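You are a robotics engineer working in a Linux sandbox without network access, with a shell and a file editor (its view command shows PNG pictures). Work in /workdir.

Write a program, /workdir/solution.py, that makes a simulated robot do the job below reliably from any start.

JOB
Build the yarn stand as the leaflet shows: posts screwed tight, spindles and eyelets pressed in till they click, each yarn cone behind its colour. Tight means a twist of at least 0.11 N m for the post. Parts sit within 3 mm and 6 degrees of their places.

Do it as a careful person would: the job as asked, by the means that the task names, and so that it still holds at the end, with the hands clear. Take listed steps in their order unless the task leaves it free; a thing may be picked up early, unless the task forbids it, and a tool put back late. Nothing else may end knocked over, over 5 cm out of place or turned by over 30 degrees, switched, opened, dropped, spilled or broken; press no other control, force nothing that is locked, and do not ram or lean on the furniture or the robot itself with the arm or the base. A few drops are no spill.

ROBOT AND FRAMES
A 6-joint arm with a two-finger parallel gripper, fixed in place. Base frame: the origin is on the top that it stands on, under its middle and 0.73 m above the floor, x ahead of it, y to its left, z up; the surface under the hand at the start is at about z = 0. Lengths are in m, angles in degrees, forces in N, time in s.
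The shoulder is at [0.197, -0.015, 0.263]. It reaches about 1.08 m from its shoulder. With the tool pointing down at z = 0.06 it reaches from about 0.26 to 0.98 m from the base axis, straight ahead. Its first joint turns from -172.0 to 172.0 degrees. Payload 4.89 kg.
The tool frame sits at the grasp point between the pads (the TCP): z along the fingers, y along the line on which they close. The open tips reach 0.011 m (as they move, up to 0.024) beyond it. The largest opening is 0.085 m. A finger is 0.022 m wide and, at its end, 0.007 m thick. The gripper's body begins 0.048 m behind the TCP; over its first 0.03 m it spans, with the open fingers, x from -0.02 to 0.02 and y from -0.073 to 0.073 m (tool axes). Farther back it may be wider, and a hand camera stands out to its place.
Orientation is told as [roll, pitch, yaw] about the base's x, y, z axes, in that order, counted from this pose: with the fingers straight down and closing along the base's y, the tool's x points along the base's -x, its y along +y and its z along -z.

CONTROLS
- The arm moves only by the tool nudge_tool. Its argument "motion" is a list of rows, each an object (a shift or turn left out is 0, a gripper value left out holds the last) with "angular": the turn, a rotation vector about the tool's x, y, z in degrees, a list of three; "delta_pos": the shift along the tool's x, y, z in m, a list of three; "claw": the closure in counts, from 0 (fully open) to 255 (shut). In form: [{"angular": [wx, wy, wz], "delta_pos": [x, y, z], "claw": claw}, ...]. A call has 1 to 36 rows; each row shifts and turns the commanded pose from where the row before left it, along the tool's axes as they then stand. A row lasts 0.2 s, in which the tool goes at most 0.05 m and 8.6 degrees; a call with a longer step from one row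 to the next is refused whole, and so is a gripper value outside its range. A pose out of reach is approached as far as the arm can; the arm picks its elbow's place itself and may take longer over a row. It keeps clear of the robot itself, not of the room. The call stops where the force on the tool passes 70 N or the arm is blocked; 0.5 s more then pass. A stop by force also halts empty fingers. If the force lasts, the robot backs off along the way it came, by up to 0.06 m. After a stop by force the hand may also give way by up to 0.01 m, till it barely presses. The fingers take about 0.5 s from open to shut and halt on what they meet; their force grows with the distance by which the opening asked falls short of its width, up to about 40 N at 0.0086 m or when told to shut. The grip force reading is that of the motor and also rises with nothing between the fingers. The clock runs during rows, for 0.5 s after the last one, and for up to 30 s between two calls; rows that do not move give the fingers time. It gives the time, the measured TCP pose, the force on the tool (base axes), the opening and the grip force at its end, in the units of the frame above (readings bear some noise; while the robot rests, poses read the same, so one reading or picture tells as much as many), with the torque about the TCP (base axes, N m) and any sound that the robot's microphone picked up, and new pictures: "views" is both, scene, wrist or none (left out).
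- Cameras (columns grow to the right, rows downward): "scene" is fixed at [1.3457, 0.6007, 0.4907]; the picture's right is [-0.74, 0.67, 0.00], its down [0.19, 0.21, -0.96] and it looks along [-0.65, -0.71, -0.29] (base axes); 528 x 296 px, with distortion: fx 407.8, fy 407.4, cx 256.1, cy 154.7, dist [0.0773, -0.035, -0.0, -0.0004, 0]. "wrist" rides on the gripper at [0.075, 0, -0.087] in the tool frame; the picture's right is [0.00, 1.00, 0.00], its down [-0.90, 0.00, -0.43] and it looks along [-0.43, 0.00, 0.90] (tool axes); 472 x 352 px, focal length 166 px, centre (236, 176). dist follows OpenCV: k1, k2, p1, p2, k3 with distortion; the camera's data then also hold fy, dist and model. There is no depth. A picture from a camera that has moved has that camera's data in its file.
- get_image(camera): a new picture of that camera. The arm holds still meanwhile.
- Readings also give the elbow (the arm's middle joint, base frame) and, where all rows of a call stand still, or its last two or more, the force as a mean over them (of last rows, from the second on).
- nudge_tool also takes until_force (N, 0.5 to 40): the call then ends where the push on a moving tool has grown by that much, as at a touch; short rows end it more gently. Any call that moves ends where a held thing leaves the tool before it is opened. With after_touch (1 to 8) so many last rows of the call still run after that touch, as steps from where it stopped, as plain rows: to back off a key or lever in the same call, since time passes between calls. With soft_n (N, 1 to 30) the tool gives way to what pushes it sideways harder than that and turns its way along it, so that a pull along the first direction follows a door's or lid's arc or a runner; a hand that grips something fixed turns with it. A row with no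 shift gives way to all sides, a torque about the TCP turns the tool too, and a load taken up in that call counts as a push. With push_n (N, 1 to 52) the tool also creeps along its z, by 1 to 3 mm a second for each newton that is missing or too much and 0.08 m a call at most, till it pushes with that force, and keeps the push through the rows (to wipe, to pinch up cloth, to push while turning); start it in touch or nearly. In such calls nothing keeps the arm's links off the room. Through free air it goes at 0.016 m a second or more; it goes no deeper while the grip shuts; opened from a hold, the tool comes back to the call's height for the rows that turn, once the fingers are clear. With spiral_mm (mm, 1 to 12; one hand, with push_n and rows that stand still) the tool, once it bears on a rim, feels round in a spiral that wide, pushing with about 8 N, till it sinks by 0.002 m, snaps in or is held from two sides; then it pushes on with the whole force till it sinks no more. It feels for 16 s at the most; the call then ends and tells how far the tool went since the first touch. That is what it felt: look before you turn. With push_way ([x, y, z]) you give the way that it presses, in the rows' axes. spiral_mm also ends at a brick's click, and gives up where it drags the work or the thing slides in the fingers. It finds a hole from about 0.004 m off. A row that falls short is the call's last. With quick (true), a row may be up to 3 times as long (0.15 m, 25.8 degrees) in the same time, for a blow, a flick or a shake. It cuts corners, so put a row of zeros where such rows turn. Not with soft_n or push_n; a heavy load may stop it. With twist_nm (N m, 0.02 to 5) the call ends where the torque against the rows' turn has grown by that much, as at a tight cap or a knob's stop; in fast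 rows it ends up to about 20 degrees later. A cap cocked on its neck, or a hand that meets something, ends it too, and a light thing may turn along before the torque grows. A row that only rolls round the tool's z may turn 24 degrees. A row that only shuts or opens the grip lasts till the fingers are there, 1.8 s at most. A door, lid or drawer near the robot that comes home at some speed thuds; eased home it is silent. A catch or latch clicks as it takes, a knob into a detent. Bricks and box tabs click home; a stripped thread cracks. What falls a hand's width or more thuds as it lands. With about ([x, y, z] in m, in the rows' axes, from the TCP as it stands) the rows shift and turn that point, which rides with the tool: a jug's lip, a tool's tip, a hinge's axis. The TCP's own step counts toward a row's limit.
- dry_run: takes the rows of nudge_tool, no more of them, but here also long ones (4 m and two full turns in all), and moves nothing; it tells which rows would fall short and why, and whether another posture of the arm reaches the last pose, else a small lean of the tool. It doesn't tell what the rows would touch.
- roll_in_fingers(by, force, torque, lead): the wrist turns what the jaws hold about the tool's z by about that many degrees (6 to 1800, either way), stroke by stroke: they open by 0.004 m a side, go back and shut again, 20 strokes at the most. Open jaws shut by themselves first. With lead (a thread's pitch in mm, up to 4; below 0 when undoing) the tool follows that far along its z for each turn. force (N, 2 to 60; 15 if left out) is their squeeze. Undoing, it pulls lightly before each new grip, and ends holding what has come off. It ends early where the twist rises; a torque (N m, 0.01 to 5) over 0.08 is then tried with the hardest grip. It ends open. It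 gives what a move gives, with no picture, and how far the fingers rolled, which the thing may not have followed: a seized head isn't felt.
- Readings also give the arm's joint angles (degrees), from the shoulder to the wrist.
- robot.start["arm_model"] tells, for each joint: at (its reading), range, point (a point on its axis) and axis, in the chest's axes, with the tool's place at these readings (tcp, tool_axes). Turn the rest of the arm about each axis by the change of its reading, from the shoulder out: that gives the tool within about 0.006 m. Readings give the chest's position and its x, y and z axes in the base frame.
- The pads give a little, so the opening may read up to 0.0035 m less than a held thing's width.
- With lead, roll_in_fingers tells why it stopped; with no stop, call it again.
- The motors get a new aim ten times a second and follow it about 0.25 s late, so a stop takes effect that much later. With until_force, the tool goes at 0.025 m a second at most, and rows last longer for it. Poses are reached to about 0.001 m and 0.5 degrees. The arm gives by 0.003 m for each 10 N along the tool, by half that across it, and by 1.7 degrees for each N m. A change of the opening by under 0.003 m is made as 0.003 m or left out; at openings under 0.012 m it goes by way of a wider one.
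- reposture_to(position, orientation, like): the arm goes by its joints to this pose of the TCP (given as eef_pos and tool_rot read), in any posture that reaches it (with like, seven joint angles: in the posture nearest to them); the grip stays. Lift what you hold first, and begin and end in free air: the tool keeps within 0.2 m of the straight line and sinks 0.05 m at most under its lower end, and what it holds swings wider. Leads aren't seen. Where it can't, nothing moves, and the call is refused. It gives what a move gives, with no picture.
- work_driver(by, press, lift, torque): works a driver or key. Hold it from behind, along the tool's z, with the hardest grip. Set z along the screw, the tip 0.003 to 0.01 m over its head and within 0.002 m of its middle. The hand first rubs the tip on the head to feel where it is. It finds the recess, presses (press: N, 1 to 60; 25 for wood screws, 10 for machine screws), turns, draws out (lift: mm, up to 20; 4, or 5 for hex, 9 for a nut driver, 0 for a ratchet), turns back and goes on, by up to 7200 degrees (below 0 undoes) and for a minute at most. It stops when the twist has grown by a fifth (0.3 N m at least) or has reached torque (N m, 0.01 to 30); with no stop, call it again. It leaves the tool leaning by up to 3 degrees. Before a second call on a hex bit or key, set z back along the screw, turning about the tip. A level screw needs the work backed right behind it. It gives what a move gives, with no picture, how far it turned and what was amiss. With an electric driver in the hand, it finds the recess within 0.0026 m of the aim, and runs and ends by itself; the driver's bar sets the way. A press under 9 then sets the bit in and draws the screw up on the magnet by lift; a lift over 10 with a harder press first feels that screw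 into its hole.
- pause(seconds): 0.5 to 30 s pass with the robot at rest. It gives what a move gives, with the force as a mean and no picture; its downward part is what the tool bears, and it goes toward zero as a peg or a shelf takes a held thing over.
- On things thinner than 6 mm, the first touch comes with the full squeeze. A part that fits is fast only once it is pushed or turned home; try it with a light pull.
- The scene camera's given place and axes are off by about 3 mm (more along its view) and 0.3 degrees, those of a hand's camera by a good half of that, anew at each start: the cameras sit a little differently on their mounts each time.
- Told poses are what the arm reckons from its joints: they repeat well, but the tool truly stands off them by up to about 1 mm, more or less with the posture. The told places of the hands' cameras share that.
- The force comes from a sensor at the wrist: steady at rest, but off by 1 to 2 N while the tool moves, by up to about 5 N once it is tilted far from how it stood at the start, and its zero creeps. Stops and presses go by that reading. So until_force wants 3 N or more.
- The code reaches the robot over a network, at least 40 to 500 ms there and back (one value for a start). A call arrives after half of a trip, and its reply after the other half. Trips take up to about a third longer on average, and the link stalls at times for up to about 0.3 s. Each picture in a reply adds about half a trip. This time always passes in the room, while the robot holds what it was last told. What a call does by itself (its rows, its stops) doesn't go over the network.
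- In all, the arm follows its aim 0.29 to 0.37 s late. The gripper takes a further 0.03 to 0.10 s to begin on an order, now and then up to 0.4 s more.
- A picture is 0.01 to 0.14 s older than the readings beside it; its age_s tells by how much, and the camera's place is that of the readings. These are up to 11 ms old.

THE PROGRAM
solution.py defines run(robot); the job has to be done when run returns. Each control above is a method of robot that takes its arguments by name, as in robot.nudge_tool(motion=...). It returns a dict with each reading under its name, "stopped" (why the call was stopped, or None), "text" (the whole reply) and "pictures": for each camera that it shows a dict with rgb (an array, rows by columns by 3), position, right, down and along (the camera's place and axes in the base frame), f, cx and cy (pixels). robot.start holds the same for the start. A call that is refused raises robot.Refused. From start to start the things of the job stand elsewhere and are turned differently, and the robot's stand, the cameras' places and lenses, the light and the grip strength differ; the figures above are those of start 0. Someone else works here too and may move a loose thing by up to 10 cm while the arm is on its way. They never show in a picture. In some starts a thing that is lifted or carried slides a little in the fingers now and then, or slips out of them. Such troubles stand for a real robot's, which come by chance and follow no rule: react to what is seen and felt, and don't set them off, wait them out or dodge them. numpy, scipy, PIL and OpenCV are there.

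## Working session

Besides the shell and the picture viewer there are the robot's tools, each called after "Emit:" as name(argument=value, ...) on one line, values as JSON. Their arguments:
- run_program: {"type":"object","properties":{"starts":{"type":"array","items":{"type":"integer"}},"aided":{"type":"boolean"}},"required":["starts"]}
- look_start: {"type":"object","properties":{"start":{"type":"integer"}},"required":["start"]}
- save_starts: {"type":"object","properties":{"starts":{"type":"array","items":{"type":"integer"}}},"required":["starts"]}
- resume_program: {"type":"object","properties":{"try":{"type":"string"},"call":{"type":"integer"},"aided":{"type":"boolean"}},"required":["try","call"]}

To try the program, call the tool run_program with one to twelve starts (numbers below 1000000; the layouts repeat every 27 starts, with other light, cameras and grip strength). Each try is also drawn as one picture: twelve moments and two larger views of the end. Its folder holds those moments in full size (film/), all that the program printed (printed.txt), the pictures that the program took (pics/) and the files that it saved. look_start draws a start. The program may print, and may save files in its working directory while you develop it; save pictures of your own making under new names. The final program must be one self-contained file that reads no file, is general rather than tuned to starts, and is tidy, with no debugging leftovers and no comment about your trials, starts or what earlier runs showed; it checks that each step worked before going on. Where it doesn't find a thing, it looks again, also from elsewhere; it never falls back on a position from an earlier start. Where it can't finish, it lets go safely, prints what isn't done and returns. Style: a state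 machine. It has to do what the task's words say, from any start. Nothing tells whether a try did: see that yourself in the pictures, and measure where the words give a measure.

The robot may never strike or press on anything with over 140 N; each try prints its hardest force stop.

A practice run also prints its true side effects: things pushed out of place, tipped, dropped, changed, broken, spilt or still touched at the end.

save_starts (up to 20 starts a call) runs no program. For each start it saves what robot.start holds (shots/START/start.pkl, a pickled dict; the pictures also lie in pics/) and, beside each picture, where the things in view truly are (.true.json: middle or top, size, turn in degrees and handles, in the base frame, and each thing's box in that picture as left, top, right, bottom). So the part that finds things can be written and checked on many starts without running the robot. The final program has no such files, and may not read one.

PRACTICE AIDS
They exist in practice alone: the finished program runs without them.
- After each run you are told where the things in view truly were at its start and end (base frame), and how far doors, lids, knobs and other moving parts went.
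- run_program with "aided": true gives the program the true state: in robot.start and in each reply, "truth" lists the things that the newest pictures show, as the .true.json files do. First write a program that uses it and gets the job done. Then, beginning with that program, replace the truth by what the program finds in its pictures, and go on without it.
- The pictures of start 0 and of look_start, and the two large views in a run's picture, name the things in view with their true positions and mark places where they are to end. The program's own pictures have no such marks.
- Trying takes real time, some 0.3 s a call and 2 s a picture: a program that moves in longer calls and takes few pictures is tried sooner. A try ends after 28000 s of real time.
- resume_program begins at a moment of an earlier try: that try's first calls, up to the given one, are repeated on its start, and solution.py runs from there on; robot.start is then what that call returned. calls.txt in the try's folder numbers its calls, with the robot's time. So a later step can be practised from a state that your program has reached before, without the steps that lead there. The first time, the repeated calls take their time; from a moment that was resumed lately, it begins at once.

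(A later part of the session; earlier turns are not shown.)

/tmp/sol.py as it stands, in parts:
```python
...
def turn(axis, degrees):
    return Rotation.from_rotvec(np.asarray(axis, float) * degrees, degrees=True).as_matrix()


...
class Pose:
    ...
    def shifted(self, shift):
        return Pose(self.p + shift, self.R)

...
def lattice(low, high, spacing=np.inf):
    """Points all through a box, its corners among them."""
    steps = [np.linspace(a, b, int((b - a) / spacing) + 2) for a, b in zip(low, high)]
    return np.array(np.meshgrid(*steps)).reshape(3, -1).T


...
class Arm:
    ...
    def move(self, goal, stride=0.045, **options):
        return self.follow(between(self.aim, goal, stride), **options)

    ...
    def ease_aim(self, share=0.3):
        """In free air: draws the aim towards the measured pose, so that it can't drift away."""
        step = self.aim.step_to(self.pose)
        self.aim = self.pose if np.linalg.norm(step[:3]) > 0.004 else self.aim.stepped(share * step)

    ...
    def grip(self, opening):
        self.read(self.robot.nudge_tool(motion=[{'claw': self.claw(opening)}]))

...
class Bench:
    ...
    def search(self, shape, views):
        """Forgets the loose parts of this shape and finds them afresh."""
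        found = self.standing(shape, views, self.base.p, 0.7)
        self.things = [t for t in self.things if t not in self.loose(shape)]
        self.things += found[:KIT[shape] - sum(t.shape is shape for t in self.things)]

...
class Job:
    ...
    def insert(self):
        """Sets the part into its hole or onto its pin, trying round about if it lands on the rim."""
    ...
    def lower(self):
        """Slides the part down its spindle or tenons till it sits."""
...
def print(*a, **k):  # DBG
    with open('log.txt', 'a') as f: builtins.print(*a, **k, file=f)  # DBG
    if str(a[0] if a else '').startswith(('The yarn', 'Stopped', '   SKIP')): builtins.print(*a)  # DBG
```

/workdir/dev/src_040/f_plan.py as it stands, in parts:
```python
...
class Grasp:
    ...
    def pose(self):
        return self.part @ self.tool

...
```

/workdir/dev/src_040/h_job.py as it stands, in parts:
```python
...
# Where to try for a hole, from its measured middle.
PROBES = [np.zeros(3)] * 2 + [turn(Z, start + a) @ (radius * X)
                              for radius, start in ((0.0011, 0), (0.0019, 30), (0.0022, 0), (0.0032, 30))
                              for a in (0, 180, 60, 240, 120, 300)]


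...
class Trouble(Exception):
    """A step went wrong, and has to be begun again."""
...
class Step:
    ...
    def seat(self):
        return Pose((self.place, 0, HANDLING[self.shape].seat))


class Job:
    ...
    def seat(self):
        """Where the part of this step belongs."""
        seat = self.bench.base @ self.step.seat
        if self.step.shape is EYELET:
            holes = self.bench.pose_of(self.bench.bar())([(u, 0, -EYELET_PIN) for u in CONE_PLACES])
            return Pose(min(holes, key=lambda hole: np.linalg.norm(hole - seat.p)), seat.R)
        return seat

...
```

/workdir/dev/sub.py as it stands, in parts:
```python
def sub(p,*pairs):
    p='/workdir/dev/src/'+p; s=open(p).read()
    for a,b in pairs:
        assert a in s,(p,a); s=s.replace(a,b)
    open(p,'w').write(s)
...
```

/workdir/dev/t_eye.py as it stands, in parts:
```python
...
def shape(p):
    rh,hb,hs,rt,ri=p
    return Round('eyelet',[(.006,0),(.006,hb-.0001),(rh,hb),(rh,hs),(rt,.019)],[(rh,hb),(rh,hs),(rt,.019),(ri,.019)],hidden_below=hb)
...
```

```bash
cd /workdir && cat > dev/t_probes.py <<'E'
import glob,re,collections,sys
import numpy as np
stats=collections.defaultdict(list); seqs=collections.defaultdict(list)
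for f in sorted(glob.glob('runs/0[234]*/log.txt')):
    if f<'runs/0'+(sys.argv[1] if len(sys.argv)>1 else '25'): continue
    kind=None; cur=None
    for l in open(f):
        m=re.search(r'FIND (?:\w+ )?(post|spindle|holder|cone holder|yarn cone|guide bar|bar|eyelet|cone) at',l)
        if m: kind=m.group(1)
        if re.match(r' *[\d.]+ [A-Z_]+',l):
            if cur is not None and cur: stats[kind0].append(len(cur)); seqs[kind0].append((f,cur,l.split()[1]))
            cur=[] if 'INSERT' in l else None; kind0=kind
        if cur is not None and 'line up' in l: cur.append([])
        if cur and l.startswith('   probe'):
            x=[float(v) for v in re.findall(r'-?\d+\.\d*',l)]; cur[-1].append(x)
for k,v in stats.items(): print(k,len(v),sorted(collections.Counter(v).items()))
for k in seqs:
    for f,cur,nxt in seqs[k]:
        if len(cur)>=4:
            print(k,f[5:-8],nxt,' '.join('(%.1f %.1f)h%.1f'%(-p[-1][3],-p[-1][4],p[-1][2]) for p in cur if p))
E
python dev/t_probes.py | cut -c1-420; sed -n 166,176p dev/src/f_plan.py; grep -n "class Handling" -A16 dev/src/f_plan.py
```

```text
post 82 [(1, 82)]
spindle 165 [(1, 162), (2, 2), (3, 1)]
holder 152 [(1, 152)]
yarn cone 152 [(1, 152)]
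bar 41 [(1, 41)]
eyelet 181 [(1, 107), (2, 24), (3, 2), (4, 6), (5, 10), (7, 10), (11, 1), (13, 1), (16, 1), (20, 1), (26, 18)]
eyelet 030_start30 PRESS (-0.1 -0.2)h7.8 (-0.0 0.4)h7.1 (0.3 -0.8)h8.6 (-0.5 -0.1)h8.1 (0.6 0.5)h8.4 (-0.4 -0.7)h8.8 (-0.3 0.4)h1.7
eyelet 030_start30 PRESS (0.0 -0.2)h8.2 (0.1 -0.3)h8.5 (0.8 -0.3)h8.5 (-0.1 0.2)h8.1 (-0.1 0.5)h2.0
eyelet 030_start35 PRESS (-0.2 -0.9)h8.2 (0.1 -0.6)h7.8 (0.8 -0.3)h8.7 (-1.2 -0.4)h8.3 (0.4 0.7)h8.6 (-0.2 -0.8)h8.5 (-0.7 0.3)h2.4
eyelet 030_start40 PRESS (0.2 0.1)h8.0 (-0.3 -0.0)h8.3 (0.5 -0.6)h9.1 (-0.9 -0.5)h8.0 (0.1 0.5)h8.2 (-0.8 -0.9)h8.7 (-0.0 0.4)h7.7 (1.0 -0.5)h8.9 (1.9 1.1)h9.6 (-1.2 -1.2)h8.9 (-0.1 1.0)h8.7 (0.8 -2.0)h9.8 (-0.9 0.7)h7.3 (2.0 -1.8)h9.4 (2.3 -0.8)h9.3 (-1.2 -0.1)h1.7
eyelet 030_start44 PRESS (0.4 0.5)h9.2 (0.5 -0.3)h9.5 (0.9 -0.2)h9.4 (-1.9 0.3)h10.8 (0.8 0.8)h9.2 (0.4 -0.7)h10.1 (-0.5 0.9)h3.1
eyelet 030_start46 PRESS (0.0 -0.2)h8.2 (0.4 -0.1)h8.2 (1.0 -0.2)h8.7 (-0.2 -0.1)h7.7 (0.9 0.4)h8.6 (-0.8 -1.0)h8.9 (-0.3 0.8)h2.3
eyelet 030_start51 PRESS (0.1 -0.5)h8.0 (0.0 -0.3)h8.1 (0.4 -0.0)h8.3 (-0.8 0.5)h2.0
eyelet 033_start55 PRESS (0.0 -0.1)h8.2 (0.2 0.0)h8.3 (1.0 0.0)h8.6 (-0.4 -0.1)h8.5 (0.4 0.8)h2.1
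eyelet 033_start61 PRESS (-0.4 -0.6)h9.2 (-0.4 0.8)h9.3 (1.1 0.6)h9.2 (-0.8 -0.1)h9.1 (-0.4 0.4)h9.2 (-0.6 -0.9)h9.2 (-0.3 0.9)h9.2 (1.1 -1.6)h7.9 (1.9 1.0)h9.3 (-1.5 -1.2)h9.1 (-0.4 1.4)h9.4 (-0.4 -1.4)h9.1 (-1.6 0.8)h9.2 (1.6 0.1)h9.1 (2.2 0.4)h9.3 (-1.9 0.1)h9.2 (0.7 2.5)h9.2 (-1.2 -2.9)h9.2 (-1.3 2.3)h9.1 (1.8 -2.4)h1.6
eyelet 033_start61 RETRY (0.7 0.0)h9.5 (0.4 0.1)h9.4 (1.3 -0.6)h9.4 (-1.5 -0.0)h9.6 (-0.2 1.1)h9.3 (-0.4 -1.2)h9.5 (-0.6 1.2)h9.5 (0.2 -0.9)h9.4 (1.4 0.6)h9.3 (-0.9 -1.3)h9.3 (-0.2 2.7)h9.2 (-0.0 -1.7)h9.5 (-1.2 1.3)h9.4 (1.4 -0.2)h9.4 (2.8 0.2)h9.3 (-2.5 -0.2)h9.4 (1.0 2.0)h9.4 (-1.0 -1.8)h9.4 (-0.7 2.3)h9.3 (1.3 -2.7)h9.3 (2.9 1.6)h9.4 (-2.5 -1.8)h9.4 (0.2 3.3)h9.3 (0.4 -3.3)h9.5 (-3.2 2.1)h9.3 (2.3 -1.5)h9.2
eyelet 033_start61 RETRY (-0.1 0.1)h9.4 (0.1 0.3)h9.4 (1.5 0.3)h9.3 (-0.6 0.6)h9.2 (0.6 1.1)h9.3 (-0.5 -1.3)h9.3 (-0.5 1.1)h9.2 (0.9 -1.6)h9.4 (1.6 0.7)h9.3 (-1.7 -0.7)h9.2 (-0.1 2.1)h9.4 (-0.5 -1.8)h9.2 (-1.4 1.4)h9.4 (1.7 -1.2)h9.3 (1.9 -0.2)h9.2 (-1.9 -0.1)h9.5 (0.6 1.3)h9.1 (-0.6 -1.2)h9.2 (-0.2 2.1)h9.3 (1.4 -1.9)h9.2 (2.9 1.6)h9.2 (-3.5 -1.5)h9.2 (0.6 2.8)h9.2 (-0.1 -3.4)h9.0 (-1.9 1.8)h9.2 (3.0 -1.4)h9.3
eyelet 033_start61 RETRY (0.2 -0.2)h9.1 (0.1 -0.2)h9.2 (1.2 0.8)h9.1 (-0.3 -0.1)h9.0 (0.3 0.6)h9.0 (-0.3 -0.2)h8.9 (-0.4 0.3)h8.9 (1.3 -0.9)h9.1 (1.8 0.1)h9.1 (-1.6 -0.9)h8.9 (-0.5 1.8)h8.9 (0.7 -2.6)h9.0 (-2.0 1.4)h9.0 (1.8 -0.6)h9.1 (2.5 -0.1)h9.3 (-2.1 -0.2)h9.0 (1.3 1.8)h9.0 (-1.6 -2.7)h9.0 (-0.5 2.2)h8.9 (1.0 -1.6)h9.0 (2.4 1.4)h9.0 (-3.3 -1.4)h9.0 (0.1 3.6)h8.8 (-0.2 -3.2)h9.0 (-2.9 1.3)h8.8 (2.2 -2.3)h9.1
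eyelet 033_start61 RETRY (-0.1 -0.5)h9.0 (-0.2 0.1)h9.1 (1.4 0.4)h8.8 (-1.1 0.1)h9.0 (1.3 1.2)h9.1 (-0.8 -1.1)h9.0 (-0.1 1.3)h9.2 (0.6 -0.8)h8.9 (2.0 1.0)h8.9 (-1.8 -1.4)h9.1 (0.0 1.8)h9.1 (-0.1 -2.0)h9.1 (-1.4 1.0)h9.2 (1.8 -1.7)h8.9 (2.5 0.2)h9.0 (-2.1 0.0)h8.9 (0.8 2.0)h8.9 (-0.4 -2.6)h9.0 (-0.7 2.3)h9.4 (1.5 -1.7)h9.0 (3.0 1.3)h9.2 (-2.5 -1.6)h9.1 (0.0 3.0)h9.2 (-0.1 -3.0)h9.2 (-3.0 1.8)h9.1 (3.1 -2.0)h9.1
eyelet 033_start61 RETRY (-0.1 -0.2)h9.1 (0.2 -0.6)h9.3 (1.0 0.4)h9.4 (-1.1 -0.2)h9.1 (0.1 1.1)h9.3 (-0.9 -1.8)h9.2 (-0.6 0.3)h9.0 (0.4 -0.6)h9.2 (1.5 0.8)h9.1 (-1.4 -0.6)h9.2 (-0.2 2.2)h9.1 (0.2 -2.0)h8.8 (-1.6 2.0)h9.0 (1.8 -1.9)h9.0 (2.7 0.1)h9.1 (-2.2 -0.1)h9.1 (0.9 1.3)h9.3 (-0.5 -1.7)h9.2 (-0.5 1.6)h9.0 (1.3 -1.5)h9.2 (2.7 1.3)h8.9 (-2.0 -1.2)h10.5 (0.1 3.2)h9.6 (0.4 -3.7)h9.8 (-2.8 1.3)h9.9 (3.1 -1.5)h9.9
eyelet 033_start61 PRESS (-0.2 0.4)h8.0 (0.1 0.2)h8.0 (0.6 -0.0)h8.1 (-0.9 -0.1)h7.9 (0.6 1.5)h8.0 (-1.0 -1.6)h8.2 (-0.5 0.4)h4.9
eyelet 033_start62 PRESS (0.6 -0.3)h7.7 (0.0 -0.5)h8.1 (1.3 -0.3)h8.7 (-0.8 -0.2)h7.5 (0.5 0.6)h8.1 (-0.7 -1.0)h8.7 (-0.8 0.6)h1.4
eyelet 033_start62 RETRY (-0.0 -0.2)h9.4 (0.0 -0.0)h9.3 (0.8 -1.1)h9.2 (-1.6 -0.1)h9.3 (1.4 1.5)h9.4 (-0.2 -1.1)h9.6 (-0.1 1.1)h9.1 (0.9 -0.9)h9.3 (1.1 0.8)h9.4 (-2.1 -0.9)h9.1 (0.0 2.0)h9.4 (0.3 -2.4)h9.5 (-1.2 0.5)h9.3 (1.1 -0.8)h9.3 (2.1 0.2)h9.4 (-1.7 0.6)h9.3 (0.4 2.0)h9.3 (-1.2 -2.9)h9.3 (-0.6 1.9)h9.3 (1.1 -2.3)h9.4 (2.7 1.1)h9.2 (-3.1 -1.2)h9.4 (0.6 2.8)h9.1 (0.0 -3.1)h9.2 (-2.3 1.0)h9.2 (3.2 -1.8)h9.2
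eyelet 033_start62 RETRY (0.2 -0.4)h9.3 (0.2 0.1)h9.4 (0.7 0.1)h9.2 (-1.0 -0.7)h9.1 (0.5 0.8)h9.0 (0.3 -1.4)h9.2 (-0.4 0.3)h9.1 (0.4 -1.8)h9.2 (1.9 1.0)h9.3 (-1.7 -1.7)h9.3 (-0.5 1.6)h8.9 (0.8 -2.4)h9.1 (-2.5 0.8)h9.3 (1.8 -1.7)h9.1 (2.2 0.4)h9.3 (-1.6 -0.2)h9.3 (1.2 2.1)h9.3 (-1.5 -2.2)h9.3 (-0.5 2.0)h9.1 (1.6 -2.8)h9.2 (2.8 1.2)h9.3 (-2.5 -1.4)h9.1 (0.8 2.8)h9.0 (-0.1 -3.8)h9.3 (-2.3 1.3)h9.2 (2.8 -1.7)h9.3
eyelet 033_start62 RETRY (0.2 -0.2)h9.6 (0.1 -0.2)h9.6 (1.2 0.1)h9.7 (-1.1 -0.5)h10.4 (0.1 0.1)h10.4 (-0.4 -0.8)h10.2 (-1.0 0.9)h10.5 (0.3 -1.2)h10.8 (1.8 0.1)h10.6 (-2.3 -0.8)h10.6 (0.5 2.0)h10.8 (-0.2 -2.7)h10.4 (-2.3 1.3)h10.7 (2.6 -1.7)h10.7 (2.1 -0.6)h10.6 (-1.9 -0.2)h10.8 (1.4 1.3)h10.6 (-0.9 -1.7)h10.6 (-0.9 1.2)h10.7 (1.4 -2.1)h10.4 (3.4 1.3)h10.5 (-2.0 -2.2)h10.4 (0.3 3.2)h10.5 (0.2 -3.5)h10.6 (-3.2 1.0)h10.
eyelet 033_start62 RETRY (-0.1 -0.1)h9.6 (-0.4 -0.4)h9.6 (1.1 -0.2)h9.5 (-1.3 -0.4)h9.5 (0.9 0.8)h10.2 (-0.6 -1.8)h10.2 (-0.2 0.8)h10.1 (0.6 -0.9)h10.0 (2.0 1.1)h10.2 (-1.6 -1.1)h10.3 (-0.1 2.3)h9.9 (0.3 -2.4)h10.2 (-2.0 1.2)h10.0 (2.2 -0.7)h10.1 (1.9 0.2)h10.0 (-1.5 0.2)h10.0 (1.0 1.7)h10.1 (-1.1 -2.3)h10.2 (-0.9 1.9)h9.9 (1.0 -2.2)h10.2 (2.5 1.7)h10.3 (-3.0 -1.2)h10.0 (0.1 3.7)h10.2 (-0.0 -3.5)h10.0 (-3.0 1.0)h10.1
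eyelet 033_start62 RETRY (0.2 -0.6)h10.5 (-0.0 -0.2)h10.4 (1.0 -0.4)h10.4 (-1.3 -0.3)h10.3 (0.6 0.1)h10.5 (-0.1 -1.1)h10.3 (-0.1 0.6)h10.3 (0.3 -1.4)h10.3 (2.0 0.2)h10.4 (-1.5 -1.3)h10.4 (0.4 1.9)h10.4 (0.3 -2.4)h10.2 (-1.2 1.1)h10.2 (1.5 -1.6)h10.3 (2.4 -0.8)h10.1 (-2.3 -0.1)h10.4 (1.1 1.8)h10.3 (-1.4 -2.3)h10.4 (-1.1 1.3)h10.4 (1.2 -2.8)h10.3 (3.1 1.6)h10.3 (-2.9 -1.6)h10.3 (0.5 2.8)h10.3 (-0.2 -3.0)h10.5 (-2.0 1.0
eyelet 033_start62 RETRY (0.2 -0.1)h9.9 (0.3 -0.1)h9.6 (0.8 0.1)h9.8 (-1.3 -0.1)h10.0 (1.3 0.6)h9.9 (-0.1 -1.1)h9.8 (-0.9 0.8)h9.9 (1.3 -1.2)h9.6 (2.0 0.3)h9.9 (-1.5 -1.1)h10.7 (-0.2 1.6)h10.6 (0.6 -1.6)h10.8 (-2.2 1.0)h10.7 (1.8 -1.5)h10.7 (1.6 -0.3)h10.5 (-2.9 -0.3)h10.6 (0.7 1.6)h10.6 (-0.4 -2.2)h10.5 (-0.9 2.1)h10.6 (1.6 -2.5)h10.5 (2.5 1.2)h10.5 (-3.0 -1.3)h10.5 (0.8 2.7)h10.5 (-0.2 -3.2)h10.9 (-2.4 1.5)h10.7 (3
eyelet 033_start62 RETRY (-0.1 0.4)h10.6 (0.0 0.2)h10.7 (1.2 -0.3)h10.8 (-1.1 -0.0)h10.6 (0.5 1.1)h10.9 (-1.0 -1.6)h10.8 (-0.3 0.7)h10.7 (0.3 -1.6)h10.6 (2.0 0.8)h10.4 (-1.5 -1.9)h10.7 (0.6 2.0)h10.7 (-0.2 -1.8)h10.6 (-0.7 0.6)h10.6 (1.6 -0.8)h10.8 (2.2 0.1)h10.7 (-1.9 -0.2)h10.8 (1.2 2.2)h10.7 (-0.7 -2.4)h10.6 (-1.0 2.1)h10.5 (1.5 -2.0)h10.7 (2.4 1.4)h10.3 (-2.4 -2.3)h10.5 (0.0 4.0)h10.7 (-0.3 -3.4)h10.7 (-3.0 2.0)h
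eyelet 033_start62 RETRY (-0.4 -0.5)h10.9 (0.5 0.1)h11.0 (0.9 -0.7)h10.7 (-0.8 0.4)h11.0 (1.2 0.7)h10.9 (-0.2 -1.0)h11.0 (0.7 0.7)h10.8 (1.0 -1.4)h10.9 (1.6 1.1)h10.7 (-1.6 -1.2)h10.9 (-0.2 1.9)h10.8 (0.0 -1.9)h10.9 (-1.6 0.7)h10.9 (1.7 -0.7)h10.6 (2.5 -0.4)h10.7 (-1.8 -0.4)h10.7 (0.6 1.9)h10.8 (-1.6 -1.8)h10.7 (-1.1 1.7)h10.7 (1.1 -3.0)h10.7 (2.7 1.3)h10.8 (-2.5 -1.4)h10.8 (-0.8 3.4)h10.6 (0.7 -3.3)h10.7 (-2.6 2.1)h
eyelet 033_start62 RETRY (0.0 0.0)h11.0 (0.3 -0.3)h10.8 (1.3 -0.2)h10.8 (-1.3 0.1)h10.9 (0.7 0.5)h10.7 (0.5 -1.2)h10.7 (-0.8 1.5)h10.5 (1.3 -1.5)h10.7 (1.6 1.4)h10.7 (-1.1 -1.8)h10.9 (-0.6 1.8)h10.8 (-0.2 -2.1)h10.7 (-1.9 0.7)h10.7 (1.1 -1.1)h10.8 (2.0 -0.3)h10.8 (-2.1 0.4)h10.9 (1.6 1.3)h10.8 (-1.5 -2.7)h10.7 (-0.7 2.1)h10.8 (1.7 -2.0)h10.7 (2.1 1.2)h10.8 (-3.0 -2.3)h10.7 (0.5 3.5)h10.8 (0.1 -2.8)h10.8 (-2.5 2.0)h10
eyelet 033_start62 RETRY (-0.0 -0.4)h10.6 (0.2 -0.4)h10.9 (1.3 -0.7)h10.8 (-1.0 0.2)h10.8 (0.6 1.4)h10.8 (-0.3 -1.7)h10.9 (-0.1 0.7)h10.8 (0.1 -1.1)h10.7 (1.8 0.2)h10.8 (-2.5 -1.1)h10.6 (0.4 1.9)h10.5 (-0.2 -2.1)h10.7 (-1.3 0.4)h10.6 (1.2 -1.9)h10.7 (1.8 0.2)h11.0 (-2.5 -0.1)h10.7 (1.4 1.6)h10.6 (-0.5 -2.1)h10.7 (-1.1 1.6)h10.5 (0.5 -2.5)h10.8 (2.8 1.6)h10.8 (-2.5 -2.0)h10.8 (-0.6 2.9)h10.6 (0.1 -3.9)h10.9 (-2.8 2.1)
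eyelet 033_start62 RETRY (0.4 -1.1)h11.0 (0.1 -0.5)h11.0 (1.3 -0.4)h11.0 (-0.8 -0.1)h11.2 (1.3 1.4)h10.9 (-0.5 -0.7)h11.0 (0.0 1.3)h10.9 (0.5 -0.8)h11.0 (1.7 0.5)h10.8 (-1.7 -1.0)h10.7 (0.1 1.4)h10.8 (0.2 -2.1)h10.9 (-1.7 1.1)h11.0 (2.3 -1.5)h11.0 (2.0 -1.1)h10.9 (-2.6 -0.2)h11.2 (1.4 1.7)h10.7 (-0.8 -2.5)h10.7 (-0.8 1.3)h10.9 (1.7 -2.7)h10.7 (2.4 1.3)h10.9 (-3.4 -1.8)h10.9 (0.2 3.6)h10.8 (0.2 -3.0)h10.9 (-2.7 1.1)h1
eyelet 033_start62 RETRY (-0.3 -0.4)h11.0 (-0.4 -0.0)h11.0 (1.2 -0.8)h10.7 (-1.2 -0.5)h10.9 (0.6 0.8)h11.0 (0.0 -1.2)h10.9 (-0.5 1.3)h10.9 (0.8 -1.3)h10.9 (1.6 0.3)h10.9 (-1.7 -1.6)h11.0 (-0.4 1.6)h10.9 (-0.1 -2.2)h10.8 (-1.3 0.6)h10.8 (1.7 -1.8)h10.8 (2.0 -0.3)h11.0 (-2.2 0.2)h10.9 (1.8 1.7)h10.7 (-1.4 -1.9)h11.0 (-1.1 1.9)h10.9 (2.0 -1.7)h10.7 (3.1 1.4)h11.0 (-2.4 -1.3)h11.0 (0.3 3.0)h10.9 (0.5 -3.3)h10.8 (-2.6 1.2
eyelet 033_start62 RETRY (0.6 -0.6)h9.5 (0.5 0.5)h10.8 (1.8 -0.5)h10.7 (-0.5 -0.1)h10.7 (0.5 0.6)h10.7 (-0.9 -1.6)h10.8 (-0.6 0.7)h10.7 (1.0 -1.0)h10.7 (1.5 0.8)h10.9 (-1.2 -0.9)h10.9 (0.1 1.6)h10.9 (0.2 -1.7)h10.7 (-1.3 0.8)h10.7 (2.1 -0.5)h10.6 (1.5 -0.1)h10.9 (-2.4 -0.5)h10.7 (1.2 1.5)h10.7 (-0.8 -2.3)h10.8 (-0.5 2.1)h10.6 (1.7 -2.2)h10.8 (2.9 1.2)h10.7 (-3.6 -1.8)h11.0 (0.2 3.4)h10.9 (0.0 -3.6)h10.8 (-2.8 1.6)h10
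eyelet 033_start67 PRESS (0.2 -0.2)h9.0 (-0.3 -0.8)h9.6 (0.9 0.2)h8.9 (-0.2 0.1)h8.6 (0.9 1.2)h8.4 (-0.1 -1.0)h9.7 (-0.0 0.5)h8.4 (0.7 -1.1)h10.0 (1.5 1.3)h8.9 (-1.1 -1.1)h9.9 (0.2 1.4)h2.2
eyelet 033_start79 PRESS (0.1 0.1)h8.4 (0.8 0.1)h8.1 (0.7 0.1)h8.3 (-1.6 -0.4)h10.0 (0.9 0.6)h2.4
eyelet 034_start85 PRESS (-0.1 -0.2)h9.1 (-0.1 -0.6)h8.7 (0.9 -0.9)h9.7 (-1.3 -0.5)h3.0
eyelet 035_start101 PRESS (-0.0 -0.5)h7.7 (0.2 -0.3)h7.6 (1.2 -0.1)h8.0 (-0.9 0.4)h1.4
eyelet 035_start102 PRESS (0.1 -0.4)h8.0 (-0.3 -0.3)h7.9 (0.7 -0.2)h8.3 (-0.5 0.2)h8.4 (0.5 1.0)h8.1 (-0.2 -0.9)h9.3 (-0.1 0.2)h2.2
eyelet 035_start104 PRESS (0.2 -0.0)h7.7 (0.2 -0.3)h7.5 (1.0 -0.9)h8.5 (-0.4 0.7)h1.6
eyelet 035_start104 PRESS (0.5 -0.2)h8.0 (0.1 -1.0)h8.7 (1.5 0.1)h8.2 (-0.2 -0.6)h8.2 (1.2 0.2)h1.6
eyelet 035_start104 PRESS (0.1 0.0)h8.0 (0.1 -0.2)h8.4 (1.0 0.2)h7.9 (0.0 0.2)h8.3 (0.1 0.4)h2.0
eyelet 035_start88 PRESS (0.3 0.1)h8.8 (-0.1 -0.1)h8.1 (0.8 -0.1)h8.8 (-0.7 -0.5)h8.7 (0.3 0.7)h2.5
eyelet 035_start88 PRESS (0.1 0.3)h8.2 (0.1 -0.4)h8.8 (0.2 -0.3)h8.7 (-1.2 -0.1)h2.3
eyelet 035_start89 PRESS (0.5 -0.1)h7.7 (0.6 -0.1)h8.3 (1.5 0.0)h8.5 (-0.3 -0.1)h8.8 (0.8 0.8)h2.1
eyelet 035_start92 PRESS (0.2 -0.4)h8.2 (-0.1 -0.5)h8.4 (1.7 0.1)h9.1 (-0.5 -0.5)h8.3 (0.7 0.9)h8.2 (-0.4 -0.9)h8.9 (-0.2 0.8)h7.5 (0.9 -0.7)h8.6 (2.0 1.3)h9.2 (-1.8 -1.2)h9.2 (0.1 1.4)h7.4 (0.5 -1.2)h8.9 (-0.9 0.6)h1.3
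eyelet 035_start92 PRESS (0.1 -0.3)h7.2 (0.2 0.2)h7.3 (0.5 -0.4)h8.1 (-1.5 -0.3)h8.9 (0.2 0.4)h1.1
eyelet 035_start95 PRESS (0.3 0.0)h7.3 (0.2 -0.1)h7.4 (1.2 -0.1)h7.2 (0.0 0.3)h7.6 (0.8 0.6)h0.9
eyelet 035_start96 PRESS (0.2 -0.2)h8.5 (0.4 -0.6)h8.7 (1.5 -0.1)h8.8 (-0.4 -0.1)h8.1 (0.5 0.6)h8.0 (-0.3 -1.0)h9.2 (0.1 1.1)h2.0
eyelet 035_start96 PRESS (-0.1 -0.5)h8.8 (0.4 -0.0)h8.6 (1.3 -0.3)h9.3 (-0.6 0.1)h8.1 (0.6 0.8)h8.7 (-0.4 -0.8)h9.3 (-0.5 1.0)h2.3
eyelet 039_start131 PRESS (0.6 -0.6)h8.7 (0.4 -0.4)h8.2 (1.4 -0.3)h8.8 (0.0 -0.7)h1.9
eyelet 039_start131 PRESS (-0.1 -0.5)h8.6 (0.3 -0.2)h8.2 (1.5 0.2)h9.0 (-0.8 -0.0)h8.3 (0.3 0.2)h7.7 (-0.4 -1.0)h9.1 (-0.4 0.7)h1.6
eyelet 039_start9 PRESS (1.0 0.3)h7.7 (0.2 -0.3)h8.2 (1.1 0.2)h8.0 (-0.1 0.3)h7.9 (1.3 0.2)h1.6


HANDLING = {
    POST: Handling(0.115, 0.020, 1, -0.009, 0.009, 0.0070, (0.085, 0.11, 0.06), 90, ()),
    SPINDLE: Handling(0.048, 0.012, 1, -0.012, 0.012, 0.0085, (0.055, 0.07, 0.04), 90, ()),
    HOLDER: Handling(0.018, 0.023, 0.008, 0, 0.082, 0.070, (0.026, 0.008), 112, (0, 15, 30)),
    CONE: Handling(0.0545, 0.0405, 0.0055, 0.0085, 0.0735, 0.060, (0.055, 0.045), 96.5, (0, 10)),
    BAR: Handling(-0.0115, 0.030, 1, 0.154, 0.018, 0.006, (), 0, ()),
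    EYELET: Handling(0.0106, 0.022, 1, 0.1452, 0.0088, 0.0066, (0.016, 0.013), 90, (0, 6)),
}
BAR_HOLDS = [(along, higher) for along in (0, 0.02, -0.02, 0.05, -0.05) for higher in (0, 0.003)]
156:class Handling:
157-    tips: float         # height of the fingertips in the part's own frame when it is taken standing
158-    width: float        # the opening when it is held so
159-    squeeze: float      # how much less than its width is asked for
160-    seat: float         # height of its origin over the base's top when it is built in
161-    entry: float        # height over the seat at which it would land on the rim
162-    inside: float       # height over the seat below which it has surely entered
163-    pinches: tuple      # heights in its own frame at which it may be taken when it has fallen
164-    lying: float        # the angle of its axis to the upright when it lies on its side
165-    standing: tuple     # the angles from which it comes to stand when it is let go
166-
167-
168-HANDLING = {
169-    POST: Handling(0.115, 0.020, 1, -0.009, 0.009, 0.0070, (0.085, 0.11, 0.06), 90, ()),
170-    SPINDLE: Handling(0.048, 0.012, 1, -0.012, 0.012, 0.0085, (0.055, 0.07, 0.04), 90, ()),
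171-    HOLDER: Handling(0.018, 0.023, 0.008, 0, 0.082, 0.070, (0.026, 0.008), 112, (0, 15, 30)),
172-    CONE: Handling(0.0545, 0.0405, 0.0055, 0.0085, 0.0735, 0.060, (0.055, 0.045), 96.5, (0, 10)),
```

```bash
cd /workdir && cat > dev/t_funnel.py <<'E'
import sys,io,contextlib
import numpy as np
with contextlib.redirect_stdout(io.StringIO()): from t_probes import seqs
ax=np.arange(-3.5,3.51,0.1); G=np.stack(np.meshgrid(ax,ax),-1).reshape(-1,2)
def funnel(t,slope=0.85,R=2.4,sig=0.2,prior=1.0):
    t=np.array(t); d=np.linalg.norm(t[:,:2]-G[:,None],axis=2)
    dep=t[:,2]-slope*np.minimum(d,R)
    return G[np.argmin(len(t)*dep.var(1)/sig**2+(G**2).sum(1)/prior**2)]
data=[]
for f,cur,nxt in seqs['eyelet']:
    if len(cur)>=4 and nxt=='PRESS' and 'start61' not in f:
        first=[(-p[0][3],-p[0][4],p[0][2]) for p in cur if p]; last=cur[-1][-1]
        data.append((first[:-1],np.array([-last[3],-last[4]]),np.array(first[-1][:2])))
for slope in (0.7,0.85,1.0):
  for sig in (0.15,0.3):
    print(slope,sig,' '.join('%d:%.2f'%(k,np.mean([np.linalg.norm(funnel(t[:k],slope,sig=sig)-w) for t,ok,w in data if len(t)>=k])) for k in (1,2,3,4,6)))
rng=np.random.default_rng(0)
def ring(r,a): return r*np.array([np.cos(np.radians(a)),np.sin(np.radians(a))])
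OLD=[np.zeros(2)]*2+[ring(r,s+a) for r,s in ((1.1,0),(1.9,30),(2.2,0),(3.2,30)) for a in (0,180,60,240,120,300)]
F=None
schemes={'old':OLD,
 'alt':[OLD[0]]+[x for p in OLD[2:] for x in (p,F)],
 'tri':[np.zeros(2)]+[x for r,s in ((1.1,90),(1.9,30),(2.2,90),(3.2,30),(3.2,90)) for x in (ring(r,s),ring(r,s+120),F,ring(r,s+240),F,F)],
 'tri2':[np.zeros(2)]*2+[x for r,s in ((1.1,90),(1.9,30),(2.2,90),(3.2,30),(3.2,90)) for x in (ring(r,s),ring(r,s+120),ring(r,s+240),F,F,F)],
 'alt3':[np.zeros(2)]*2+[x for r,s in ((1.1,0),(1.9,60),(2.2,0),(3.2,60),(3.2,0)) for a in (0,120,240) for x in (ring(r,s+a),F)],
}
for err,cap in ((0.5,0.55),(0.9,0.45),(0.9,0.3),(1.8,0.5)):
  for name,S in schemes.items():
    ns=[]
    for k in range(300):
        c=rng.normal(0,err,2); t=[]
        for i,p in enumerate(S):
            p=funnel(t) if p is None else p
            x=p+rng.normal(0,0.38,2); r=np.linalg.norm(x-c)
            if r<cap: break
            t.append((*(x+rng.normal(0,0.2,2)),0.85*min(r,2.4)+rng.normal(0,0.12)))
        else: i=99
        ns.append(i+1)
    ns=np.array(ns); print(err,cap,name,len(S),'fail %.3f'%(ns>99).mean(),'mean %.1f'%ns[ns<99].mean(),'p90',np.percentile(ns,90))
E
python dev/t_funnel.py
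```

```text
0.7 0.15 1:0.92 2:0.97 3:0.93 4:0.79 6:0.70
0.7 0.3 1:0.92 2:0.94 3:0.91 4:0.79 6:0.74
0.85 0.15 1:0.92 2:0.95 3:0.94 4:0.79 6:0.71
0.85 0.3 1:0.92 2:0.95 3:0.90 4:0.75 6:0.72
1.0 0.15 1:0.92 2:0.96 3:0.95 4:0.80 6:0.74
1.0 0.3 1:0.92 2:0.95 3:0.93 4:0.76 6:0.76
0.5 0.55 old 26 fail 0.253 mean 2.7 p90 100.0
0.5 0.55 alt 49 fail 0.000 mean 4.3 p90 9.0
0.5 0.55 tri 31 fail 0.000 mean 3.9 p90 7.0
0.5 0.55 tri2 32 fail 0.000 mean 3.9 p90 7.0
0.5 0.55 alt3 32 fail 0.000 mean 4.1 p90 8.0
0.9 0.45 old 26 fail 0.493 mean 5.7 p90 100.0
0.9 0.45 alt 49 fail 0.000 mean 7.3 p90 13.0
0.9 0.45 tri 31 fail 0.000 mean 7.2 p90 13.0
0.9 0.45 tri2 32 fail 0.000 mean 7.0 p90 13.0
0.9 0.45 alt3 32 fail 0.000 mean 7.1 p90 14.0
0.9 0.3 old 26 fail 0.767 mean 5.7 p90 100.0
0.9 0.3 alt 49 fail 0.003 mean 10.7 p90 19.0
0.9 0.3 tri 31 fail 0.007 mean 10.8 p90 22.0
0.9 0.3 tri2 32 fail 0.017 mean 11.2 p90 20.0
0.9 0.3 alt3 32 fail 0.017 mean 11.0 p90 22.0
1.8 0.5 old 26 fail 0.543 mean 9.5 p90 100.0
1.8 0.5 alt 49 fail 0.040 mean 10.5 p90 21.0
1.8 0.5 tri 31 fail 0.047 mean 10.3 p90 19.0
1.8 0.5 tri2 32 fail 0.043 mean 10.5 p90 24.0
1.8 0.5 alt3 32 fail 0.037 mean 11.4 p90 22.0
```

```bash
cd /workdir/dev && grep -n "^def \|^class \|^[A-Z_, ]* = " src/a_geometry.py | head -40; sed -n 450,472p src/h_job.py; grep -n "def rectangle" -A8 src/*.py; sed -n 1,32p src/a_geometry.py
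```

```text
19:X, Y, Z = np.eye(3)
24:def unit(v):
29:def turn(axis, degrees):
33:def swing(a, b):
41:def angle(a, b):
45:def wrap(degrees):
49:def ramp(x, zero, one):
53:class Pose:
86:def distance_between(a, b):
92:def box_distance(points, low, high):
98:def box_blocks(points, eye, low, high):
107:def circle(centre, radius, count):
114:def line(a, b, spacing):
122:def rectangle(low, high, z, spacing, corner=0.0):
128:def joined(pieces):
    def insert(self):
        """Sets the part into its hole or onto its pin, trying round about if it lands on the rim."""
        arm, how = self.arm, self.how
        arm.clicked = False
        for offset in PROBES:
            for _ in range(3):
                arm.move(self.tool_for(how.entry + 0.012), stride=0.02)
                before = self.tool_for(0)
                self.look_while_holding()
                if distance_between(self.tool_for(0), before) < 0.003:
                    break
            self.line_up(offset)
            for force in (4, 7):
                if self.height() > how.inside:
                    arm.feel(-(self.height() - how.inside + 0.007) * Z, force, stride=0.0015)
                    self.require_hold()
                    print('   probe', offset[:2] * 1000, 'height %.1f' % (self.height() * 1000), 'miss', (self.seat().p - arm.pose(self.grip.p))[:2] * 1000, arm.force)  # DBG
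            if self.height() < how.inside:
                shape = self.step.shape
                return State.SCREW if shape is POST else State.PRESS if shape in CLICKING else State.LOWER
            arm.move(arm.aim.shifted(0.006 * Z), stride=0.003)
        raise Trouble(f'the {self.thing.shape.name} does not go in')

src/a_geometry.py:122:def rectangle(low, high, z, spacing, corner=0.0):
src/a_geometry.py-123-    (x0, y0), (x1, y1) = low[:2], high[:2]
src/a_geometry.py-124-    return ([line((x0 + corner, y, z), (x1 - corner, y, z), spacing) for y in (y0, y1)]
src/a_geometry.py-125-            + [line((x, y0 + corner, z), (x, y1 - corner, z), spacing) for x in (x0, x1)])
src/a_geometry.py-126-
src/a_geometry.py-127-
src/a_geometry.py-128-def joined(pieces):
src/a_geometry.py-129-    return tuple(np.concatenate(column) for column in zip(*pieces))
src/a_geometry.py-130-
"""Builds the yarn stand: posts, spindles, cone holders, yarn cones, guide bar, eyelets.

Every part is found with the hand camera by fitting a model of its shape to the edges in the
pictures. A state machine takes the parts through find, grasp, carry, fit and check, in the
order of the leaflet. Lengths are in m, angles in degrees, forces in N.
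"""
import heapq
import pickle  # DBG
from dataclasses import dataclass, replace
from enum import Enum, auto
from functools import cached_property, lru_cache
from itertools import product, zip_longest

import cv2
import numpy as np
from scipy.spatial.distance import cdist
from scipy.spatial.transform import Rotation

X, Y, Z = np.eye(3)


# ---------------------------------------------------------------- geometry

def unit(v):
    v = np.asarray(v, float)
    return v / np.maximum(np.linalg.norm(v, axis=-1, keepdims=True), 1e-12)


def turn(axis, degrees):
    return Rotation.from_rotvec(np.asarray(axis, float) * degrees, degrees=True).as_matrix()
```

```bash
cd /workdir/dev && python - <<'E'
from sub import sub
sub('h_job.py',
("""PROBES = [np.zeros(3)] * 2 + [turn(Z, start + a) @ (radius * X)
                              for radius, start in ((0.0011, 0), (0.0019, 30), (0.0022, 0), (0.0032, 30))
                              for a in (0, 180, 60, 240, 120, 300)]
""","""PROBES = [np.zeros(3)] + [turn(Z, start + a) @ (radius * X)
                          for radius, start in ((0.0011, 0), (0.0019, 60), (0.0022, 0), (0.0032, 60), (0.0032, 0))
                          for a in (0, 120, 240)]
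"""),
("""        \"\"\"Sets the part into its hole or onto its pin, trying round about if it lands on the rim.\"\"\"
        arm, how = self.arm, self.how
        arm.clicked = False
        for offset in PROBES:
""","""        \"\"\"Sets the part into its hole or onto its pin; by turns round about and where the touches point to.\"\"\"
        arm, how, touches = self.arm, self.how, []
        arm.clicked = False
        for count in range(2 * len(PROBES)):
            offset = middle_of_chamfer(np.array(touches)) if count % 2 else PROBES[count // 2]
"""),
("""            arm.move(arm.aim.shifted(0.006 * Z), stride=0.003)
        raise Trouble(f'the {self.thing.shape.name} does not go in')
""","""            touches.append(arm.pose(self.grip.p) - self.seat().p)
            arm.move(arm.aim.shifted(0.006 * Z), stride=0.003)
            arm.ease_aim(0.5)
        raise Trouble(f'the {self.thing.shape.name} does not go in')
"""))
E
grep -n "^def " src/f_plan.py | tail -22; tail -30 src/f_plan.py
```

```text
75:def way_out(tool, load, obstacles, step=0.02):
102:def way_across(a, b, load, obstacles):
122:def plan_route(start, goal, load, obstacles):
143:def straightened(steps):
204:def spins(shape):
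209:def room_for(tool, load, obstacles):
217:def merit(tool, load, obstacles, roll):
226:def backed_off(tool, opening, shape, part, gap):
233:def standing_holds(shape):
248:def fallen_holds(shape):
264:def plan_grasp(thing, obstacles, roll):
296:def shoving_ways(thing, obstacles):
316:def shoves_by(shift, thing, obstacles, roll):
348:def plan_shove(thing, obstacles, roll, look_ahead=True):
365:def plan_placing(seat, shape, grip, opening, obstacles, roll):
380:def plan_touching(point, opening, obstacles, roll):
387:def free_spots(near, obstacles):
406:def plan_setting_down(thing, grip, opening, obstacles, roll):
431:def turning_over():
453:def on_table(bar):
458:def plan_laying_out(grip, opening, obstacles, roll):

def on_table(bar):
    """The nearest pose in which the bar lies flat on the bare table."""
    return Pose((*bar.p[:2], BAR.height), swing(bar.axis, Z) @ bar.R)


def plan_laying_out(grip, opening, obstacles, roll):
    """Where on the bare table the held bar has room to be turned over; or None.

    Gives its pose as it is held, and the same with its x towards the end by which it is to be raised.
    """
    kit, load, options = obstacles.ground[0][1], Load(opening), []
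    lane = lattice((-0.2, -0.025, 0), (0.305, 0.025, 0), 0.025)
    path = [RAISING[0].shifted(0.04 * (X + Z))] + RAISING[::3] + LAYING[2::3]
    for u, v, heading in product(np.arange(-0.3, 0.31, 0.05), np.arange(0.2, 0.36, 0.03), range(0, 360, 9)):
        pose = kit @ Pose((u, v, BAR.height), turn(Z, heading))
        swept = pose(lane)
        if kit.local(swept)[:, 1].max() > TABLE_FRONT or ground_height(swept, obstacles.ground).max() > 0.002:
            continue
        _, rolls, spans = np.array([posture(pose @ tool) for tool in path]).T
        spare = min(LONGEST_SPAN - spans.max(), spans.min() - SHORTEST_SPAN, 0.002 * (ROLL_LIMIT - abs(rolls).max()))
        if spare > 0 and abs(np.diff(rolls)).max() < 90:
            room = min(cdist(swept, obstacles.points).min(), nearest(swept, ROBOT).min(),
                       *(load.clearance(pose @ tool, obstacles) for tool in path))
            worth = room + 0.2 * min(spare, 0.1)
            options += [(worth + merit(held @ grip.inverse(), load, obstacles, roll), held, pose)
                        for held in (pose @ spin for spin in spins(BAR)) if room > 0.01]
    worth, *poses = max(options, key=lambda option: option[0], default=(HOPELESS,))
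    print('   lay out worth %.4f of %d' % (worth, len(options)))  # DBG
    return poses if worth > HOPELESS else None
```

```bash
cd /workdir/dev && grep -n "def lattice" -A6 src/*.py && python - <<'E'
from sub import sub
sub('f_plan.py',
("""def plan_touching(point, opening, obstacles, roll):
""","""def middle_of_chamfer(touches):
    \"\"\"Where a hole is likeliest, from where a pin came to rest: the nearer to its middle, the lower.

    The touches and the result count from the middle as the pictures show it.
    \"\"\"
    places = lattice((-0.0035, -0.0035, 0), (0.0035, 0.0035, 0), 0.0001)
    depths = touches[:, 2] - 0.85 * np.minimum(cdist(places, touches * [1, 1, 0]), 0.0024)
    misfit = len(touches) * depths.var(axis=1) / 0.0002 ** 2 + (places ** 2).sum(axis=1) / 0.001 ** 2
    return places[np.argmin(misfit)]


def plan_touching(point, opening, obstacles, roll):
"""))
E
cd /workdir && python - <<'E'
import sys; sys.path.insert(0,'dev')
from lib import *
print(middle_of_chamfer(np.array([[0.0002,-0.0007,0.0077]]))*1000)
T=np.array([(0.2,-0.7,7.7),(0,0,7.1),(0.9,0.4,7.6),(-0.47,-0.7,7.8),(1.73,0,8.4),(-1.3,-0.7,8.1),(0.03,1.8,7.6),(-0.3,-2.2,8.7)])/1000
for k in range(1,9):
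    t=time.time(); print(k,middle_of_chamfer(T[:k])*1000,'%.3f'%(time.time()-t))
print(len(PROBES))
E
python dev/lint.py | grep -E "UNDEF|long|globals"
```

```text
src/b_shapes.py:185:def lattice(low, high, spacing=np.inf):
src/b_shapes.py-186-    """Points all through a box, its corners among them."""
src/b_shapes.py-187-    steps = [np.linspace(a, b, int((b - a) / spacing) + 2) for a, b in zip(low, high)]
src/b_shapes.py-188-    return np.array(np.meshgrid(*steps)).reshape(3, -1).T
src/b_shapes.py-189-
src/b_shapes.py-190-
src/b_shapes.py-191-def centred(grip, height):
[-0.0493 -0.0493  0.    ]
1 [-0.0493 -0.0493  0.    ] 0.001
2 [0.0493 0.0493 0.    ] 0.001
3 [0.0493 0.2465 0.    ] 0.001
4 [0.0493 0.2465 0.    ] 0.002
5 [0.0493 0.2465 0.    ] 0.002
6 [-0.1479  0.4437  0.    ] 0.002
7 [-0.2465  0.6408  0.    ] 0.002
8 [-0.2465  0.6408  0.    ] 0.002
16
unused globals ['run']
long lines []
```

```bash
cd /workdir && sed -i "s/^MODES = .*/MODES = {26: 'pbe', 11: 'pbe', 13: 'pbe', 15: 'pbe', 23: 'pbe'}  # DBG/" dev/src/z_debug.py && python dev/build.py
```

```text
(no output)
```

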